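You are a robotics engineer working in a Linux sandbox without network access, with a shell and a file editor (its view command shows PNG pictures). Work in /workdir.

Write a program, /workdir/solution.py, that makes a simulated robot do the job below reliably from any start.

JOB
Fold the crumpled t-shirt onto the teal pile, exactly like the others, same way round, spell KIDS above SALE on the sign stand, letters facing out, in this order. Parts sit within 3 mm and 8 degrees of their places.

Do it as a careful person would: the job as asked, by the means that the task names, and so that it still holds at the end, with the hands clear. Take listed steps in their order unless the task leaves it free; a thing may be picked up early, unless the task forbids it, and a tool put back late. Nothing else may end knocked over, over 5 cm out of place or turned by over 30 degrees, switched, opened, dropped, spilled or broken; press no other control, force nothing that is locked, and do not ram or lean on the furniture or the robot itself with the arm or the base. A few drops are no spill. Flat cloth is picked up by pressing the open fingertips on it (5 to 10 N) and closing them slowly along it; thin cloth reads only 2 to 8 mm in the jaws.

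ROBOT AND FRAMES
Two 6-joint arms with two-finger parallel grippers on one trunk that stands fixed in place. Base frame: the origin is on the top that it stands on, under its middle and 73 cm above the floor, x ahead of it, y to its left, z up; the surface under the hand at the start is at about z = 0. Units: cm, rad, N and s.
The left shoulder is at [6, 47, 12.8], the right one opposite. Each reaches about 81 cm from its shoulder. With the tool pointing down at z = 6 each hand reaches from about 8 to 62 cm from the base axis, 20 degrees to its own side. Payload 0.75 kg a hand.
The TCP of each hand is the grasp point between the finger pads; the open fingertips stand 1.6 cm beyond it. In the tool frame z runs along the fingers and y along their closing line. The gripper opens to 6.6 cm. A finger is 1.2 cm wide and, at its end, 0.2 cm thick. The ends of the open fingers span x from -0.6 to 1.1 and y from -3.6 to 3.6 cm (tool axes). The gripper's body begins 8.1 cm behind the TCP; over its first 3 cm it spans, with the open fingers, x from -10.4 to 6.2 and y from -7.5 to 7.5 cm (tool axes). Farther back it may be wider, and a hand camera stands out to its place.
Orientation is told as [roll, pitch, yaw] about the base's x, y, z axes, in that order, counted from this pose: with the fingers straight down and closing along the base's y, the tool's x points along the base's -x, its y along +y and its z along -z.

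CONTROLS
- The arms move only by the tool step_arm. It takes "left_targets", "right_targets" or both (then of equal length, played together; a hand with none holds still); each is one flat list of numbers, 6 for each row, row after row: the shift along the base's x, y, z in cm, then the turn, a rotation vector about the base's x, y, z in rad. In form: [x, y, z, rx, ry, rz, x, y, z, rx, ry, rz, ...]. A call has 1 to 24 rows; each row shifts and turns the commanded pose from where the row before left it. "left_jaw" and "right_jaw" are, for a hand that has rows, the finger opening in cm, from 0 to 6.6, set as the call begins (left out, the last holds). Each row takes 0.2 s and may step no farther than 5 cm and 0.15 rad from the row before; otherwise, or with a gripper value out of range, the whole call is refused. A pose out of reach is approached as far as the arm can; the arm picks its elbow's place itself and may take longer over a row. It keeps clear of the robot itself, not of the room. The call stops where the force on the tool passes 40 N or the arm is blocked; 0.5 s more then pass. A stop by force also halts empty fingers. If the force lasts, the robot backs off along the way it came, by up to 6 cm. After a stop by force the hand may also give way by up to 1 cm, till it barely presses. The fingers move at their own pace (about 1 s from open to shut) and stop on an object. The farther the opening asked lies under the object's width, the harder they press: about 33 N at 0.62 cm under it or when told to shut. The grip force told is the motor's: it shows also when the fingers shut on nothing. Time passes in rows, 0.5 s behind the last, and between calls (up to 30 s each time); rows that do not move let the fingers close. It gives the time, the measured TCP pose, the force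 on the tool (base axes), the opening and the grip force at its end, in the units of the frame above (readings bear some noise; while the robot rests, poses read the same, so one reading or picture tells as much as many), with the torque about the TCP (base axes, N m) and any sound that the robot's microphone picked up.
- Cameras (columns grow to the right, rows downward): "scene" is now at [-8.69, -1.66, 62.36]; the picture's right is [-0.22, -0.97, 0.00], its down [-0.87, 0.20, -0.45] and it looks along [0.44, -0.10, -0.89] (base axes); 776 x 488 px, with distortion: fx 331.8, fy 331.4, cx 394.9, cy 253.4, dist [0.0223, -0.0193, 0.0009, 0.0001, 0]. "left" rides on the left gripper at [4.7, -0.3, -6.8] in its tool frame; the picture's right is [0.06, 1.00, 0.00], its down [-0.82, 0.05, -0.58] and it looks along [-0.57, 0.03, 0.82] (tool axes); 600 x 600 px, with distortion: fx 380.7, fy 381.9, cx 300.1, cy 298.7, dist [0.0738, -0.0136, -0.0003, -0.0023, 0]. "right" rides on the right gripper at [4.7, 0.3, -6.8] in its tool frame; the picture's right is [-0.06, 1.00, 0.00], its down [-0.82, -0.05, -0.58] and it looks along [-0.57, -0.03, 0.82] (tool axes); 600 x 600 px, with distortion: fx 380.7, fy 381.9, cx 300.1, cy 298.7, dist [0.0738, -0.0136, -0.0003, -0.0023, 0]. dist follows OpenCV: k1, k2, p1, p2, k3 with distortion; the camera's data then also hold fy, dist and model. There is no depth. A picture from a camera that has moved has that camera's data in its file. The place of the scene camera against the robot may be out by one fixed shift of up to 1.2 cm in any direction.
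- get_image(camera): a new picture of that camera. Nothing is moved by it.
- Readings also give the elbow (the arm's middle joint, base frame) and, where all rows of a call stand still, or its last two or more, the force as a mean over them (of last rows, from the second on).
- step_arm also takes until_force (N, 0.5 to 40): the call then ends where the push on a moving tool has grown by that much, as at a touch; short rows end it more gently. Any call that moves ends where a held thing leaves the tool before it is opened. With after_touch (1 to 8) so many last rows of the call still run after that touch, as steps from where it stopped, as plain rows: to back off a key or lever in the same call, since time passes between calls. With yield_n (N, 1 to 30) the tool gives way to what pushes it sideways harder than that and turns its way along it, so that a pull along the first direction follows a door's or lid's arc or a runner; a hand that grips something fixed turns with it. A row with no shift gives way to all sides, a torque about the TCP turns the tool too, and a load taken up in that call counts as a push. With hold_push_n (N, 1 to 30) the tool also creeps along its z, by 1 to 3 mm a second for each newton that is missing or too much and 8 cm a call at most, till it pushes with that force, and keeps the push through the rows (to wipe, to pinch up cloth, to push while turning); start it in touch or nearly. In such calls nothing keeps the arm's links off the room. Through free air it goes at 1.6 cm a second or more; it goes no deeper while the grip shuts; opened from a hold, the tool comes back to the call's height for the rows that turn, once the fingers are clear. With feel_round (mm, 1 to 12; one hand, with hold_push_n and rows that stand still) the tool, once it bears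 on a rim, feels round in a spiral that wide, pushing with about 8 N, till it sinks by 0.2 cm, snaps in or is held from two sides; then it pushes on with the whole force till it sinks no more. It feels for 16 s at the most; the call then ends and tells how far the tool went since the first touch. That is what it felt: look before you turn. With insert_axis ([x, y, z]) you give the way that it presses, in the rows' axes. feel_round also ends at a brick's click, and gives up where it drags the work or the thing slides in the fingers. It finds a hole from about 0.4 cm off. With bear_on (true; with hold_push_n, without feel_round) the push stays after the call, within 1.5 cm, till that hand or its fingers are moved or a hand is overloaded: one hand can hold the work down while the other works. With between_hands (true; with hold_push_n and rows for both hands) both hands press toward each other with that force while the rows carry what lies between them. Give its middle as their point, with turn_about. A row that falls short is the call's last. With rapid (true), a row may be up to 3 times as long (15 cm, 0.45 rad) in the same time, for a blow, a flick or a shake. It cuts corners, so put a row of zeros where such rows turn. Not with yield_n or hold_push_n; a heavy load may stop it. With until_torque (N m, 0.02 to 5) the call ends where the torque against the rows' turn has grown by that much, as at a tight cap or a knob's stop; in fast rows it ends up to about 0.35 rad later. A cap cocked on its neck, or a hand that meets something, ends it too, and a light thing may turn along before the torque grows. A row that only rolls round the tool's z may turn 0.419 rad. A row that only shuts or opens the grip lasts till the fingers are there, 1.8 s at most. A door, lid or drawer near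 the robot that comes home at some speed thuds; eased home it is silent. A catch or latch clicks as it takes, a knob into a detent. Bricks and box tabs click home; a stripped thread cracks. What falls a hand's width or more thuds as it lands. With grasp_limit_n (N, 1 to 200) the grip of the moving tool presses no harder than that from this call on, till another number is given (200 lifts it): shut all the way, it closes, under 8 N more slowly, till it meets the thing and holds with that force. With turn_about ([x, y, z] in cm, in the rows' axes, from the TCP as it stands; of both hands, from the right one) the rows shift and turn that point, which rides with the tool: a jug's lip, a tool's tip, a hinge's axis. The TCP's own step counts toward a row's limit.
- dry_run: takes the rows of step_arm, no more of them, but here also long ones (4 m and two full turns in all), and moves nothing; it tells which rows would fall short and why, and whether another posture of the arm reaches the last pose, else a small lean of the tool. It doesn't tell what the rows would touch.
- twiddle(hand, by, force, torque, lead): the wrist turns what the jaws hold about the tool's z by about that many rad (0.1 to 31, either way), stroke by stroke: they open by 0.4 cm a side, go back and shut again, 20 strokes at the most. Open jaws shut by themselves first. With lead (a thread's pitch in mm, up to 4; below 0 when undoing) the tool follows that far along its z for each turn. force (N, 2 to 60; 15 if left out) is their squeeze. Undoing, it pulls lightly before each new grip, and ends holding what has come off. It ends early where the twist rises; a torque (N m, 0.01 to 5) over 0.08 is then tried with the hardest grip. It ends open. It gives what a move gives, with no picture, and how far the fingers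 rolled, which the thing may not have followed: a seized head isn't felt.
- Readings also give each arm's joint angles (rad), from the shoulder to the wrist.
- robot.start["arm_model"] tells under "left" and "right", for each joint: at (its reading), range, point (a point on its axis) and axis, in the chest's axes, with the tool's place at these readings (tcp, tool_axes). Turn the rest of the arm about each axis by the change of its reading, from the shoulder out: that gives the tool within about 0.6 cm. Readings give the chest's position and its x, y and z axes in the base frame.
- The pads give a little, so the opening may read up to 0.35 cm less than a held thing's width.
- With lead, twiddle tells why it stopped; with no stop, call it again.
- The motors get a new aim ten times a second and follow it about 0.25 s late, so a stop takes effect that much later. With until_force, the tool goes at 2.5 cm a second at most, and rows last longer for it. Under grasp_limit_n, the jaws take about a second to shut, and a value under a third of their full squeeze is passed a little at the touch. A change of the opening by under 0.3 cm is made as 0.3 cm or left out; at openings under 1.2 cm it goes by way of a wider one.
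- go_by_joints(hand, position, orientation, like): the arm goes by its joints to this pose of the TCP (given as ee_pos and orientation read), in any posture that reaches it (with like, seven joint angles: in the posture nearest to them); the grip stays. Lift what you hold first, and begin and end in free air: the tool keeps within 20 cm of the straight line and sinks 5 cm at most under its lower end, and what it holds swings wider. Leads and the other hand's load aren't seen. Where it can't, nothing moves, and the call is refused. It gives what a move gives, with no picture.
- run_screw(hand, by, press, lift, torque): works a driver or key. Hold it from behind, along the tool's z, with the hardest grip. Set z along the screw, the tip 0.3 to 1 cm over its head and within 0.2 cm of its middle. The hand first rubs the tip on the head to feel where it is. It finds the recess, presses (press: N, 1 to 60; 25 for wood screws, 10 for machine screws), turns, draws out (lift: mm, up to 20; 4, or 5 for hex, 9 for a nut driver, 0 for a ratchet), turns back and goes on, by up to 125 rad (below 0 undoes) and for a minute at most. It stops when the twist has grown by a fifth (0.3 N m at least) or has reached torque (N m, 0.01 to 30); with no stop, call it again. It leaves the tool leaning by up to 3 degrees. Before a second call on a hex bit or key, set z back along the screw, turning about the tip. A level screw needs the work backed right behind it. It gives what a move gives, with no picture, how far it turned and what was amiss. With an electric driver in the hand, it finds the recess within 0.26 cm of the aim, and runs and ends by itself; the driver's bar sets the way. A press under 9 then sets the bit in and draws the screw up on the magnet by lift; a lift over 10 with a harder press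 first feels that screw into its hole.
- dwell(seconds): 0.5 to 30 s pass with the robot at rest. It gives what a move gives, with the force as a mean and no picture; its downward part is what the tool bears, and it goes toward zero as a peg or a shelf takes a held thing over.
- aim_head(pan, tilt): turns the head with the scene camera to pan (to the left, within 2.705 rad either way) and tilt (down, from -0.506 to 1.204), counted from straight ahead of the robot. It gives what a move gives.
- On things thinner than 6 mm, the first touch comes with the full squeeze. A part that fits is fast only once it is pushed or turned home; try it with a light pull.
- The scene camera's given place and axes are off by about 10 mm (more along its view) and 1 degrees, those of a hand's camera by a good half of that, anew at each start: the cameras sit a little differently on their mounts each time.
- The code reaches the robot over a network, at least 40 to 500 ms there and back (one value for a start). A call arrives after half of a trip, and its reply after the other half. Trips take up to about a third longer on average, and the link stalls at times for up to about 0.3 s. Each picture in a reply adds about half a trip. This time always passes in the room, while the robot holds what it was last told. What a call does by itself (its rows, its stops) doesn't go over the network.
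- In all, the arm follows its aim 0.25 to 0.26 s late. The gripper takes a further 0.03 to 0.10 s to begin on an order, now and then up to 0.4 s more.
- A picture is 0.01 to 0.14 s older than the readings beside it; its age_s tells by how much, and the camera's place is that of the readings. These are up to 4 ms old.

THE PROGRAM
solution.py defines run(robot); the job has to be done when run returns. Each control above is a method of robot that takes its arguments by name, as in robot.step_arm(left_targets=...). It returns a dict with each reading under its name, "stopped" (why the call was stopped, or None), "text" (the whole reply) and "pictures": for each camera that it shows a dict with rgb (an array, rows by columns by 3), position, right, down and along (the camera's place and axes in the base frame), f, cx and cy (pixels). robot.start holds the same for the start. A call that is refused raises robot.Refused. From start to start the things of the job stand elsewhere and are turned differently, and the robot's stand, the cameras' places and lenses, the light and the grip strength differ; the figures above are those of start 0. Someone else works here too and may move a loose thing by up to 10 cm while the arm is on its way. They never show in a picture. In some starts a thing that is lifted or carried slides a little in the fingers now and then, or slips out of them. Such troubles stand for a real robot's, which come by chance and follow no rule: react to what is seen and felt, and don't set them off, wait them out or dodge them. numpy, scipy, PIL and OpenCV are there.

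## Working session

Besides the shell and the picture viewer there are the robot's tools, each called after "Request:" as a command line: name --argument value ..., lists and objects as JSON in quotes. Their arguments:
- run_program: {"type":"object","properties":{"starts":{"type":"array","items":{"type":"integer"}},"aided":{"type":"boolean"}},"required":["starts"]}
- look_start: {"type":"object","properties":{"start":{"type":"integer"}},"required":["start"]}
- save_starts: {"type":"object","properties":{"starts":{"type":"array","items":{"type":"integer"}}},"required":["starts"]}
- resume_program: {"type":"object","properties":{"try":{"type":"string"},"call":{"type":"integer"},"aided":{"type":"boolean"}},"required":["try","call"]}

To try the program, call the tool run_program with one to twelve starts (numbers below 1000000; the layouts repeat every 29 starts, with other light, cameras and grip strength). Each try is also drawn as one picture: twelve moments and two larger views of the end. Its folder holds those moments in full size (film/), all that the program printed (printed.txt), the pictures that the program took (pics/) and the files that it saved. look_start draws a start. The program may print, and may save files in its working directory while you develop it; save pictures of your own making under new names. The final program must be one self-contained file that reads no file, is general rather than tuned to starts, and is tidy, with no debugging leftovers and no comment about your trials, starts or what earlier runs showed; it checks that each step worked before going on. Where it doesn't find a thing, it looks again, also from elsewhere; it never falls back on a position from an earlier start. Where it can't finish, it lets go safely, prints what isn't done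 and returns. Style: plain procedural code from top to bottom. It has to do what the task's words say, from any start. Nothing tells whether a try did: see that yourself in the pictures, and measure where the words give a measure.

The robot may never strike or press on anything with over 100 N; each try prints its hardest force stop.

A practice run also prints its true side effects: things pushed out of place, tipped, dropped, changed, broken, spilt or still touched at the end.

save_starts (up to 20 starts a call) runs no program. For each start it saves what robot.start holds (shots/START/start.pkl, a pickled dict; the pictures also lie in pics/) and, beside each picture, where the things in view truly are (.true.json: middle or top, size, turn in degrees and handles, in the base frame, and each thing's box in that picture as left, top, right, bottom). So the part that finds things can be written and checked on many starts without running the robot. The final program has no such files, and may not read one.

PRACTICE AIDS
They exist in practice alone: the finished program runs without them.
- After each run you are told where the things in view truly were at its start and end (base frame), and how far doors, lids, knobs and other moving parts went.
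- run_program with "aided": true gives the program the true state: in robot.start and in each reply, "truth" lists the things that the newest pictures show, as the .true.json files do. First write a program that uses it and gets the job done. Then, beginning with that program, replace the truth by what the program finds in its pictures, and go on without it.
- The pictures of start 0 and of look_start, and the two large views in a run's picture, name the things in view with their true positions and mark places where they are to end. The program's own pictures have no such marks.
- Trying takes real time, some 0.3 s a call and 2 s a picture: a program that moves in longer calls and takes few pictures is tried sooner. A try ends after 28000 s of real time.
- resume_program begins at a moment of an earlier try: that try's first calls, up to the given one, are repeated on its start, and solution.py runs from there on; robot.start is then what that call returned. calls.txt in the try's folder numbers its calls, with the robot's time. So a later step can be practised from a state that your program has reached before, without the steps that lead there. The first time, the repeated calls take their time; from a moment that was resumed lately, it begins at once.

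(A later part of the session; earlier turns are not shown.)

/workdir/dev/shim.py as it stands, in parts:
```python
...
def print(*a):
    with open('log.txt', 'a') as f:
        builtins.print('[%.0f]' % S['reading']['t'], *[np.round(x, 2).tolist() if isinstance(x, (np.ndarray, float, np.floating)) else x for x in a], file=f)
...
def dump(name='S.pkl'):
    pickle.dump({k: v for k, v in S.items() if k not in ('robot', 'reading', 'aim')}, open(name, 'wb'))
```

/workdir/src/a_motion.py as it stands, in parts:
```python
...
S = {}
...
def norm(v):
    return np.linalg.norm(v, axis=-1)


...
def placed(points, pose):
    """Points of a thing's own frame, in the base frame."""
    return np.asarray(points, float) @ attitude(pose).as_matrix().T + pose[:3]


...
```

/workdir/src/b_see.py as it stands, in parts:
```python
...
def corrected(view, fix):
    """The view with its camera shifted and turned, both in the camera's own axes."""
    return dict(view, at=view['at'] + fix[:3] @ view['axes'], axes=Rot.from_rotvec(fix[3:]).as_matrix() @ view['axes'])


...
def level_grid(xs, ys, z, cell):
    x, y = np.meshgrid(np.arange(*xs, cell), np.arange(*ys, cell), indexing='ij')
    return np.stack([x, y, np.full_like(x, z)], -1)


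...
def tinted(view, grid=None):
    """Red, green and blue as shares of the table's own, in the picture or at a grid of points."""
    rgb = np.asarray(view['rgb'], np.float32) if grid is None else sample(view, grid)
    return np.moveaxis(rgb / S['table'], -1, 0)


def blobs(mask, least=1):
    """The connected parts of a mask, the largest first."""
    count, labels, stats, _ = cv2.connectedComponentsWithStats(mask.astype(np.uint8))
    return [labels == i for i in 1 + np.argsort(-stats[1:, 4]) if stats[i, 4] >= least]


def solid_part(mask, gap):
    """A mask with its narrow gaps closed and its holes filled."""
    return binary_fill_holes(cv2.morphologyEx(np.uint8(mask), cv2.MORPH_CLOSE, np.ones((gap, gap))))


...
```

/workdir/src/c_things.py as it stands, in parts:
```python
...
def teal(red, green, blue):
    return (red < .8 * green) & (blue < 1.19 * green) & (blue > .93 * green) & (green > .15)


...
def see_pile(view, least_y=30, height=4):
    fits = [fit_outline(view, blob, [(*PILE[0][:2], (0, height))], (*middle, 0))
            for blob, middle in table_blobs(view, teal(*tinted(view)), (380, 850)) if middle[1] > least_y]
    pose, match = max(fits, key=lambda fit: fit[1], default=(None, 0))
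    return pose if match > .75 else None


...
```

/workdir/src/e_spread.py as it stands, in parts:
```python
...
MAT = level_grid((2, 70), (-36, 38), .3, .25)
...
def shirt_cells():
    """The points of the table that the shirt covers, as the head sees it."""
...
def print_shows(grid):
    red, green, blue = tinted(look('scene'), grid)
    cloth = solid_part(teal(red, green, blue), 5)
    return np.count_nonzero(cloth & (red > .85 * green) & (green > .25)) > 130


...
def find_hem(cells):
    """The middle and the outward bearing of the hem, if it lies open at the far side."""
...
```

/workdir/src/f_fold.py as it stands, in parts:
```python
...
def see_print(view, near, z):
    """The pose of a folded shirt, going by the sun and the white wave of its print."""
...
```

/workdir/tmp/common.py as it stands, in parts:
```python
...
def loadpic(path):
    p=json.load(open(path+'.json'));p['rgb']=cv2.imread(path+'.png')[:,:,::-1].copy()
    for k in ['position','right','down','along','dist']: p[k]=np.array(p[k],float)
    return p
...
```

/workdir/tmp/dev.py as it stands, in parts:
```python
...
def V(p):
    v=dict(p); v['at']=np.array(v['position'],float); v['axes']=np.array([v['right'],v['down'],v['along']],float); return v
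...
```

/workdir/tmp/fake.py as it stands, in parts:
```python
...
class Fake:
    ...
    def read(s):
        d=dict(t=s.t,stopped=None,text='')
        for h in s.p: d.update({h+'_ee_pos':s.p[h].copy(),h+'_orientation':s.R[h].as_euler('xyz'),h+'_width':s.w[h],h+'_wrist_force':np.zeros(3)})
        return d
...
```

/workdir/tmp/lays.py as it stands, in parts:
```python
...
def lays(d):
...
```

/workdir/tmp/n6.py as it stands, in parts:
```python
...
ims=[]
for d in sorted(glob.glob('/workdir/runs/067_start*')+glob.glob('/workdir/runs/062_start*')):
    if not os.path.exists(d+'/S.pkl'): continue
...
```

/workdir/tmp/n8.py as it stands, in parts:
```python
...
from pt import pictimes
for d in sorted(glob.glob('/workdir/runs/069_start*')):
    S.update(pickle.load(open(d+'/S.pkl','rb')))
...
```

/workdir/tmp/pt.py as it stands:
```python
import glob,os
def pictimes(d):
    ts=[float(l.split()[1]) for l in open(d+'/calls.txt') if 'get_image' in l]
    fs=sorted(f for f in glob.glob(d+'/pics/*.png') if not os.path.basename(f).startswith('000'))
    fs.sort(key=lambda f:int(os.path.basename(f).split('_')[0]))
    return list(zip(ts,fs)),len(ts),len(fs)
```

View /workdir/tmp/m.png

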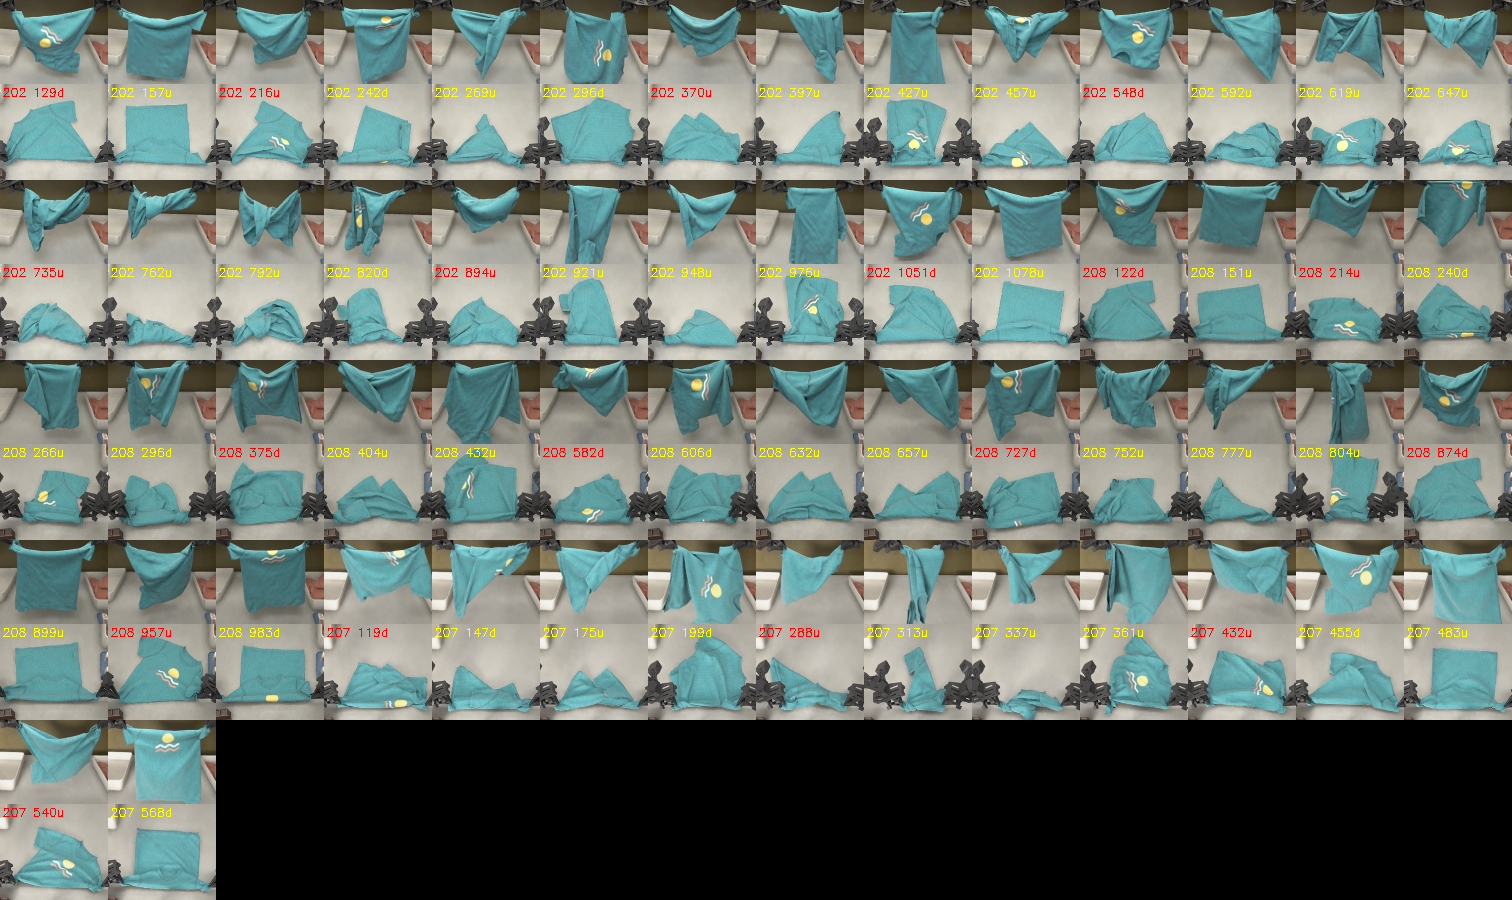

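```bash
cd /workdir/tmp; cat > n9.py <<'E'
from lays import *
import re
R=[]
for d in sorted(glob.glob('/workdir/runs/069_start*')+glob.glob('/workdir/runs/067_start*')):
    S.update(pickle.load(open(d+'/S.pkl','rb')))
    P=[p for p in pictimes(d)[0] if 'scene' in p[1]]
    home=see_pile(V(loadpic(P[0][1][:-4]))); S['pile']=home
    fix=S['fix']['scene']; out=[]; last=0
    for t,under,vh,v in lays(d):
        dev.look=lambda c:corrected(v,fix)
        try: cells=shirt_cells()
        except Trouble: continue
        hem=find_hem(cells) is not None
        near=np.percentile(cells[:,0],1); far=cells[:,0].max()-near; area=len(cells)/16
        rec=dict(d=d,t=t,under=under,hem=hem,far=far,area=area,gap=t-last,cells=cells,lane=S['lane'],up=print_shows(MAT))
        if t-last>48:
            # the trail picture: the last one before the hang's cluster
            k=max(i for i,p in enumerate(P) if p[0]<t-13)
            vt=corrected(V(loadpic(P[k][1][:-4])),fix); dev.look=lambda c:vt; c=shirt_cells()
            ends=[np.array([18,26]),np.array([18,S['lane']-25])]
            e=min(ends,key=lambda e:norm(c-e).min()); rec.update(reach=norm(c-e).max(),side=int(e[1]>0),vt=vt)
        last=t; R.append(rec)
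        out.append(('\n   [%s %.0f] '%('RL'[rec['side']],rec['reach']) if 'reach' in rec else '')+'%.0f/%.0f%s%s'%(far,area/10,'d' if under else 'u','H' if hem else ''))
    print(d[-3:],*[o.replace('\n   ','| ') for o in out])
pickle.dump(R,open('lays.pkl','wb'))
E
python n9.py
```

```text
100 | [R 35] 29/95d 30/103uH | [R 37] 32/99u 30/99dH | [R 28] 21/46d 20/39u 20/39u 28/46u | [R 29] 28/65u
101 | [R 41] 31/93d 30/101uH | [R 33] 31/87u 30/87dH
102 | [R 35] 25/66u 23/53d 36/89d 21/53u | [R 33] 22/59d 17/41u 29/81u 23/60d | [R 33] 31/98d 26/73u 31/94uH | [R 34] 25/61u 36/111u 27/78d 35/107dH
103 | [R 25] 33/44u | [R 23] 33/43u | [R 24] 33/50u | [R 24] 30/36u | [R 29] 36/38u 31/32d 32/36u 31/48d
104 | [R 37] 28/91d 29/101uH | [R 40] 32/102u 30/103dH
105 | [L 43] 33/57u | [R 29] 28/17u 18/10d 36/49u | [R 24] 32/37u 30/49d
106 | [R 38] 32/51d 30/62u | [R 30] 34/67u | [R 35] 34/55u 30/63u 27/46d 32/65u | [R 38] 31/39u 33/65d
107 | [R 37] 26/79u 30/103dH
108 | [R 34] 23/51u 20/58d 32/90uH | [R 33] 29/74u 36/118d 33/101uH | [R 27] 32/97uH | [R 30] 33/105uH | [R 35] 32/88u 31/95dH
109 | [R 36] 31/90d 29/95uH | [R 29] 31/88u 31/106d 26/86u 32/105dH | [R 31] 32/91u 22/68d 23/53u
110 | [R 25] 17/14d 29/36u | [R 26] 30/35u 28/40d
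111 | [R 32] 25/71u 34/95d 25/59u 32/84d | [R 30] 29/90u 27/87dH
200 | [R 34] 24/68d 26/82u 30/92dH | [R 36] 30/79u 30/96dH | [R 32] 34/97dH
201 | [R 36] 30/99d 30/104uH | [R 33] 34/98u 30/98dH
202 | [R 43] 30/92d 30/98uH | [R 36] 32/75u 30/73d 26/43u 32/102d | [R 35] 25/71u 26/52u 33/84u 22/55u | [R 36] 24/66d 22/56u 23/62u 22/53u | [R 31] 21/47u 16/31u 22/51u 28/53d | [R 33] 24/58u 33/73u 18/42u 34/86u | [R 39] 28/86d 30/94uH
203 | [R 34] 30/87d 30/104uH | [R 33] 32/81u 30/99dH
204 | [R 41] 32/103d 32/112uH | [R 41] 32/95u 32/110dH | [R 37] 32/95d 26/68u 34/84d 30/78u | [R 43] 28/89u 32/110dH
205 | [R 35] 31/94dH
206 | [R 33] 28/83d 26/68d 21/60u 33/105d | [R 32] 28/66u 33/102d 34/96u 32/109uH | [R 26] 24/56u 34/108u 31/104u 31/111dH | [R 33] 26/74u | [R 46] 20/54u 23/52u 36/120uH
207 | [R 33] 22/73d 22/53d 20/52u 37/103d | [L 28] 26/48u 32/42u 15/27u 37/86u | [R 32] 30/94u 28/83d 30/100uH | [R 34] 30/90u 30/99dH
208 | [R 40] 30/89d 28/92uH | [R 28] 21/68u 28/73d 26/63u 24/59d | [R 29] 30/93d 23/66u 36/108u | [R 31] 24/66d 28/84d 24/74u 24/66u | [R 33] 27/89d 22/64u 22/39u 36/70u | [R 33] 30/95d 29/98uH | [R 35] 33/102u 28/90dH
209 | [R 34] 24/61d 32/116d 24/71u 28/113u | [R 38] 28/81d 32/104uH | [R 34] 33/89u 29/96dH | [L 35] 27/80d 30/105u 28/86d 33/105uH | [R 37] 30/89u 32/105dH
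210 | [R 40] 29/83d 30/98uH | [R 38] 27/78u 29/88dH | [R 34] 25/61u 31/81u 27/60d 30/65u | [R 39] 28/92dH
223 | [R 38] 27/61d 34/103dH
```

```bash
cd /workdir/tmp; cat > wid.py <<'E'
from dev import *
from pt import pictimes
def prof(v,fr,z,xs):
    g=placed(level_grid((-15,17),(-14,14),z,.1),fr); m=blobs(solid_part(cv2.medianBlur(np.uint8(teal(*tinted(v,g))),5),9))[0]
    return np.array([[np.nonzero(m[int((x+15)*10)])[0].max(initial=0)/10-14, np.nonzero(m[int((x+15)*10)])[0].min(initial=280)/10-14] for x in xs])
for d in sorted(glob.glob('/workdir/runs/%s_start*'%sys.argv[1])):
    if 'Done' not in open(d+'/printed.txt').read(): continue
    S.update(pickle.load(open(d+'/S.pkl','rb')))
    P,a,b=pictimes(d)
    first=[i for i,p in enumerate(P) if 'right' in p[1] and p[0]>100][0]
    sc=[p for p in P[:first] if 'scene' in p[1]]
    for i in range(len(sc)-1,0,-1):
        v=V(loadpic(sc[i][1][:-4])); a=see_print(v,np.array([27,S['lane']]),6)
        if a is not None and abs(a[1]-S['lane'])<5: break
    v0=V(loadpic(sc[i-3][1][:-4])); pile=see_print(v0,np.array([27,S['lane']]),4.2); b=see_print(v0,np.array([52,S['lane']]),2)
    xs=np.arange(-7,10,2.)
    e0,e1,e2=prof(v0,pile,4,xs),prof(v,pile,5.3,xs),prof(v0,b,1.,xs-2)
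    f=lambda w:' '.join('%.1f'%x for x in w)
    print(d[-3:],'board %.1f'%np.median(e0[:,0]-e0[:,1]),'| table',f((e2[:,0]-e2[:,1])[::2]),'| pile',f((e1[:,0]-e1[:,1])[::2]),'| L %.1f R %.1f'%(e1[:,0].max(),e1[:,1].min()))
E
python wid.py 069
```

```text
200 board 17.0 | table 18.6 17.8 17.6 16.9 5.9 | pile 17.1 19.0 18.8 20.1 18.7 | L 10.4 R -10.1
201 board 17.3 | table 19.1 18.7 18.8 18.8 17.5 | pile 19.2 19.6 20.6 20.7 20.0 | L 9.5 R -11.9
203 board 17.2 | table 18.9 18.3 18.8 18.3 17.3 | pile 18.9 20.0 20.3 20.7 20.5 | L 9.7 R -11.2
204 board 18.1 | table 20.1 20.9 21.0 19.3 18.4 | pile 19.6 20.9 20.6 21.3 20.5 | L 10.1 R -11.8
205 board 17.2 | table 19.1 18.3 18.6 18.1 15.9 | pile 18.6 19.1 19.2 19.3 18.7 | L 9.2 R -10.4
206 board 18.0 | table 19.8 19.2 19.0 18.3 17.3 | pile 20.3 20.2 20.2 21.3 20.9 | L 11.0 R -11.1
207 board 17.5 | table 19.3 18.6 18.9 18.6 14.9 | pile 18.6 19.5 20.0 20.5 19.9 | L 9.9 R -10.8
209 board 17.3 | table 19.8 19.2 19.1 18.6 16.9 | pile 20.3 20.4 20.4 20.9 20.6 | L 10.4 R -11.4
210 board 16.7 | table 18.5 17.9 17.5 17.9 15.8 | pile 18.0 18.8 18.4 19.2 18.2 | L 9.9 R -10.2
223 board 17.7 | table 19.0 18.9 18.7 18.0 16.9 | pile 18.5 19.5 19.5 19.6 19.5 | L 10.2 R -10.3
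```

```bash
cd /workdir; ls; wc -l src/*; cat build.sh
```

```text
__pycache__
build.sh
dev
pics
runs
shots
solution.py
src
start0
tmp
  226 src/a_motion.py
  142 src/b_see.py
  167 src/c_things.py
   67 src/d_stand.py
  315 src/e_spread.py
  299 src/f_fold.py
   71 src/g_letters.py
  205 src/h_sign.py
   31 src/z_run.py
 1523 total
#!/bin/sh
# usage: build.sh [dev scripts]
cd /workdir
if [ -n "$1" ]; then cat src/[a-y]_*.py dev/shim.py > solution.py; for f in "$@"; do cat dev/$f.py >> solution.py; done; else cat src/*.py | grep -v '#dbg' > solution.py; fi
python -m py_compile solution.py
```

```bash
cd /workdir; cat src/e_spread.py
```

```text
# ---------------------------------------------------------------- handling cloth

MAT = level_grid((2, 70), (-36, 38), .3, .25)
BODY = 31.3
PATIENCE = 1100


def attempts(count):
    """So many tries at a step, while the seconds allowed for the shirt last."""
    return itertools.takewhile(lambda _: S['reading']['t'] < PATIENCE, range(count))


def shirt_cells():
    """The points of the table that the shirt covers, as the head sees it."""
    view = look('scene')
    pile = cover(view, [placed(corners(PILE[0]) * 1.15, S['pile'])])
    mask = cv2.medianBlur(np.uint8(teal(*tinted(view, MAT)) & (sample(view, MAT, pile) < .5)), 3)
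    parts = blobs(cv2.morphologyEx(mask, cv2.MORPH_CLOSE, np.ones((5, 5))), 800)
    if not parts:
        raise Trouble('the shirt is not in sight')
    return MAT[binary_fill_holes(parts[0]), :2]


def curtain(x, half, heights):
    """An upright grid across the lane, for looking at hanging cloth."""
    return np.roll(level_grid((S['lane'] - half, S['lane'] + half), heights, x, .25), 1, -1)


def print_shows(grid):
    red, green, blue = tinted(look('scene'), grid)
    cloth = solid_part(teal(red, green, blue), 5)
    return np.count_nonzero(cloth & (red > .85 * green) & (green > .25)) > 130


def own_cells(cells, frame):
    return turned(cells - frame[:2], -frame[3])


def outline(own, side, x, reach=1.):
    """How far the cloth stands out to one side, at a place along it."""
    return np.max(side * own[abs(own[:, 0] - x) < reach, 1], initial=0)


def tip_toward(cells, way, size=3.):
    """The middle of the bit of cloth that stands out farthest along a bearing."""
    tip = cells[(cells @ unit(way)).argmax()]
    return cells[norm(cells - tip) < size].mean(0)


def over_spot(hand, spot, height):
    """The pose that points at a spot on the table, leaning only so that both fingertips still touch."""
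    leans = spot[4:] + np.outer(sorted(np.linspace(-.9, .9, 37), key=abs), unit(spot[3]))
    lean = leans[within_reach(hand, spot[:3] + [0, 0, height], leans).argmax()]
    fingers = pointing(lean)
    return np.r_[spot[:3] + fingers * height / fingers[2], spot[3], lean]


def off_the_tray(spot, jaw):
    """The spot, moved to the left where a fingertip would come down on the tray."""
    least = S['tray'][:, 1].max() + 1.4 + jaw / 2 * abs(np.cos(spot[3]))
    return np.r_[spot[0], max(spot[1], least), spot[2:]] if spot[0] > S['tray'][:, 0].min() - 3.5 else spot


def nip(spots, attempt, jaw=5.5, above=10, slides=None):
    """Presses the open fingertips on the cloth and closes them along it. Gives the hands that have no hold."""
    hands = list(spots)
    lows = {h: over_spot(h, off_the_tray(spots[h], jaw), 3.4) for h in hands}
    follow({h: [lows[h] + [0, 0, above - 3.4, 0, 0, 0]] for h in hands}, jaw=jaw)
    follow({h: [lows[h]] for h in hands}, step=2.5)
    if S['reading']['stopped']:
        return hands
    settle(hands, tries=1)
    push = min(4 + 1.5 * attempt, 8)
    hold(hands, 6, hold_push_n=push)
    show('down', *hands) #dbg
    slides = {h: np.r_[slides[h] if slides else (0, 0), 0, 0, 0, 0] for h in hands}
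    send({h: np.outer([.4, .3, .3, 0, 0], slides[h]) for h in hands}, 0, hold_push_n=push)
    S['aim'].update({h: measured(h) - [0, 0, .5, 0, 0, 0] for h in hands})
    show('nip', *hands) #dbg
    return [h for h in hands if width(h) < .12]


def carry(ways, **options):
    """Moves hands that hold cloth."""
    follow(ways, **options)
    if S['reading']['stopped'] or min(width(h) for h in ways) < .07:
        raise Trouble('the cloth has slipped')


def let_go(hands, jaw=5.5):
    hold(hands, 1, jaw)
    follow({h: [S['aim'][h] + [0, 0, max(0, 16 - S['aim'][h][2]), 0, 0, 0]] for h in hands})
    park(hands)


def drop():
    """Puts down whatever cloth the hands still hold, and takes them away."""
    for hand in HANDS:
        if .07 < width(hand) < 2 and S['aim'][hand][2] > 12:
            move(hand, (32, S['lane'] + 11 * SIDE[hand], 12, azimuth(hand, (32, 0))))
    let_go(HANDS)


def abreast(points, apart, inward=0):
    """Ways for both hands' fingertips, side by side, through points given by x and z, or also by y and a turn."""
    ways = {h: [] for h in HANDS}
    for point, h in itertools.product(points, HANDS):
        x, z, y, turn = (*point, S['lane'], 0)[:4]
        outward = SIDE[h] * unit(PI / 2 + turn)
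        ways[h].append(tip_at(h, (*(outward * apart / 2 + (x, y)), z, turn, *(-inward * outward))))
    return ways


def stretch(x, z, apart, most):
    """Draws the hands apart till the cloth no longer sags between them. Gives their distance."""
    for _ in range(3):
        carry(abreast([(x, z)], apart))
        middle = (fingertip(LEFT) + fingertip(RIGHT)) / 2
        grid = curtain(middle[0], apart / 4, (middle[2] - 20, middle[2]))
        cloth = cv2.medianBlur(np.uint8(teal(*tinted(look('scene'), grid))), 5)
        sag = middle[2] - np.percentile((cloth * grid[..., 2]).max(1), 20)
        slack = min(most, np.hypot(apart, 2 * sag)) - apart
        print('sag', apart, norm(fingertip(LEFT) - fingertip(RIGHT)), sag, slack) #dbg
        apart += slack
        if slack < 1.2:
            break
    return apart


# ---------------------------------------------------------------- spreading the shirt

def take_tip(hand, choose, above=10):
    """Nips the place that is chosen from the shirt's outline."""
    for attempt in range(4):
        cells = shirt_cells()
        spot = choose(cells, 3. + attempt)
        inward = bearing(cells[norm(cells - spot) < 8].mean(0) - spot)
        roll = azimuth(hand, spot) + np.clip(roll_for(hand, spot, inward) - azimuth(hand, spot), -.4 * attempt, .4 * attempt)
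        lean = .04 * attempt * unit(roll + PI / 2) * np.sign(np.sin(inward - roll))
        if not nip({hand: np.r_[spot, 0, roll, lean]}, attempt, above=above):
            return
        let_go([hand])
    raise Trouble('the cloth cannot be picked up')


def trail(hand):
    """Hangs the shirt from one hand and draws it out. Gives the chooser of the tip that hung lowest."""
    side = SIDE[hand]
    end = 26 if hand == LEFT else S['lane'] - 25
    carry({hand: [(*S['aim'][hand][:2], 14), (38, 3 * side, 53, -.9 * side), (26, end - 12 * side, 27, -1.1 * side), (18, end, 14, -1.1 * side)]})
    grip = S['aim'][hand][:2]
    return lambda cells, size: tip_toward(cells, bearing(cells[norm(cells - grip).argmax()] - grip), size)


def take_far_apart():
    """From any heap: takes the shirt by two tips that lie far apart."""
    hand = LEFT
    take_tip(hand, lambda cells, size: tip_toward(cells, 2.4, size), above=14)
    for turn in range(4):
        choose = trail(hand)
        keep = turn > 0 and norm(choose(shirt_cells(), 3) - S['aim'][hand][:2]) > 25
        if not keep:
            let_go([hand])
        hand = OTHER[hand]
        take_tip(hand, choose)
        if keep:
            return
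    raise Trouble('the shirt does not hang out')


def change_hands():
    """Passes the left hand's sleeve to the right hand, which turns the shirt round."""
    let_go([RIGHT])
    carry({LEFT: [(*S['aim'][LEFT][:2], 14), (45, S['lane'] + 4, 42), (23, S['lane'], 2.5)]})
    let_go([LEFT])
    take_tip(RIGHT, lambda cells, size: tip_toward(cells, PI, size))
    take_tip(LEFT, trail(RIGHT))


def take_sleeves():
    """From a shirt that lies nearly flat: takes both sleeves, or turns it round if it lies on its back."""
    on_back = print_shows(MAT)
    for hand in HANDS:
        take_tip(hand, lambda cells, size: tip_toward(cells[cells[:, 0] < 38], SIDE[hand] * PI / 2, size))
        if on_back:
            return change_hands()


def lay_toward():
    """Hangs the shirt between the hands and draws it onto the table. Gives their distance, and whether the print went under."""
    apart = np.clip(norm(fingertip(LEFT) - fingertip(RIGHT)), 20, 43)
    rise(HANDS, 13)
    apart = stretch(40, 40, apart, 45)
    face_down = print_shows(curtain(40, 14, (14, 42)))
    carry(abreast([(60, 38)], apart, .5), step=4)
    carry(abreast([(19.5, 2.2)], apart, .5), step=4)
    print('laid', apart, face_down) #dbg
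    return apart, face_down


def find_hem(cells):
    """The middle and the outward bearing of the hem, if it lies open at the far side."""
    found = []
    for way in np.radians(np.arange(-36, 37, 2)):
        own = turned(cells, -way)
        edge = np.percentile(own[:, 0], 99)
        strip = own[own[:, 0] > edge - 17, 1]
        middle = np.median(strip)
        filled = np.sign(BODY / 2 - abs(strip - middle)).sum() / (16 * 17 * BODY)
        found.append((filled, turned([edge + .3, middle], way), way))
    filled, middle, way = max(found, key=lambda hem: hem[0])
    print('hem', middle, way, filled) #dbg
    return (middle, way) if filled > .945 else None


def bare_hem():
    """Changes the holds on the shirt till its hem lies open and nothing shows it to lie on its back, and lets go."""
    changes, was_face_down = [], False
    for _ in attempts(10):
        apart, face_down = lay_toward()
        cells = shirt_cells()
        if find_hem(cells):
            # The collar's flap may hide the print, but a change of hold from the hem to a sleeve turns the shirt over.
            if face_down or not (was_face_down or print_shows(MAT)):
                return let_go(HANDS)
            changes = []
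            change_hands()
        elif len(changes) < 3:
            # Held across from a sleeve to the hem, the hand nearer to the far tip has the hem; held along one side, the other.
            hand = LEFT if (tip_toward(cells, 0)[1] > S['lane']) == (apart > 36) else RIGHT
            hand = OTHER[hand] if changes[-2:] == [hand, hand] else hand
            changes.append(hand)
            let_go([hand])
            take_tip(hand, lambda cells, size: tip_toward(cells[cells[:, 0] > cells[:, 0].max() - 7], .6 * SIDE[hand], size))
        else:
            break
        was_face_down = face_down
    raise Trouble('the hem does not come to lie open')


def hem_corners(cells, middle, way, attempt):
    """The spots at which to nip the hem's corners."""
    ends = cells[norm(cells - middle) < 21]
    spots, inset = {}, 1.15 + .15 * attempt
    for h in HANDS:
        outward, sideways = unit(way), SIDE[h] * unit(way + PI / 2)
        near = cells[norm(cells - ends[(ends @ (outward + sideways)).argmax()]) < 5]
        spot = outward * (np.percentile(near @ outward, 85) - inset) + sideways * (np.percentile(near @ sideways, 85) - inset)
        spots[h] = np.r_[spot, 0, way, -(.03 + .015 * attempt) * sideways]
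    return spots


def lay_by_hem():
    """Hangs the shirt by its hem's corners and draws it out away from the robot, still held."""
    for attempt in range(4):
        cells = shirt_cells()
        hem = find_hem(cells)
        if not hem:
            raise Trouble('the hem does not lie open')
        if not nip(hem_corners(cells, *hem, attempt), attempt + 1, 4.5):
            break
        let_go(HANDS, 4)
    else:
        raise Trouble('the hem cannot be picked up')
    middle, way = hem
    x, y = middle - 6 * unit(way)
    carry(abreast([(x, 13, y, way), (36, 31, S['lane'], way / 2)], 26.5))
    apart = stretch(34, 45.5, 26.5, 30) + .7
    carry(abreast([(11, 46)], apart))
    carry(abreast([(17, 41), (45, 10), (52.3, 4), (57.8, 1.6)], apart), step=4.9)


def neck_of(own):
    """The two points of the neck, on cloth that lies along its frame's x."""
    return np.array([tip_toward(own[abs(own[:, 1] - 5.5 * side) < 4], PI, 1) - [.5, 0] for side in (1, -1)])


def spread_pose():
    """The frame, from the neck toward the hem, and the length of a shirt that lies spread with its hem held; None if it does not."""
    cells = shirt_cells()
    frame = upright(*(fingertip(LEFT) + fingertip(RIGHT))[:2] / 2 + [1.2, 0], 0, 0)
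    own, xs = own_cells(cells, frame), np.arange(-22, -4.)
    slope, offset = np.polyfit(xs, [(outline(own, 1, x) - outline(own, -1, x)) / 2 for x in xs], 1)
    hem = shifted(frame, [0, offset, 0], slope)
    tips = neck_of(own_cells(cells, hem))
    neck = placed([*tips.mean(0), 0], hem)
    frame, length = upright(*neck, bearing(hem[:3] - neck)), norm(hem[:3] - neck)
    own = own_cells(cells, frame)
    body = min(outline(own, side, x) for side in (1, -1) for x in np.arange(8, length - 5))
    sleeves = [outline(own, side, 14) for side in (1, -1)]
    print('pose', frame[:4], 'length', length, 'body', body, 'sleeves', *sleeves, 'tips', *tips) #dbg
    if abs(frame[3]) < .2 and 41 < length < 46 and body > 13.5 and min(sleeves) > 16.8 and np.ptp(tips[:, 0]) < 2.5 and not print_shows(MAT):
        return frame, length


def spread_shirt():
    """Gets the shirt lying flat on its front, with its hem away from the robot and in both hands."""
    take = take_far_apart
    for _ in attempts(12):
        try:
            take()
            bare_hem()
            lay_by_hem()
            found = spread_pose()
            if found:
                return found
            let_go(HANDS, 4)
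            take = take_sleeves
        except Trouble as trouble:
            print(trouble)
            drop()
            take = take_far_apart
    raise Trouble('the shirt cannot be spread')
```

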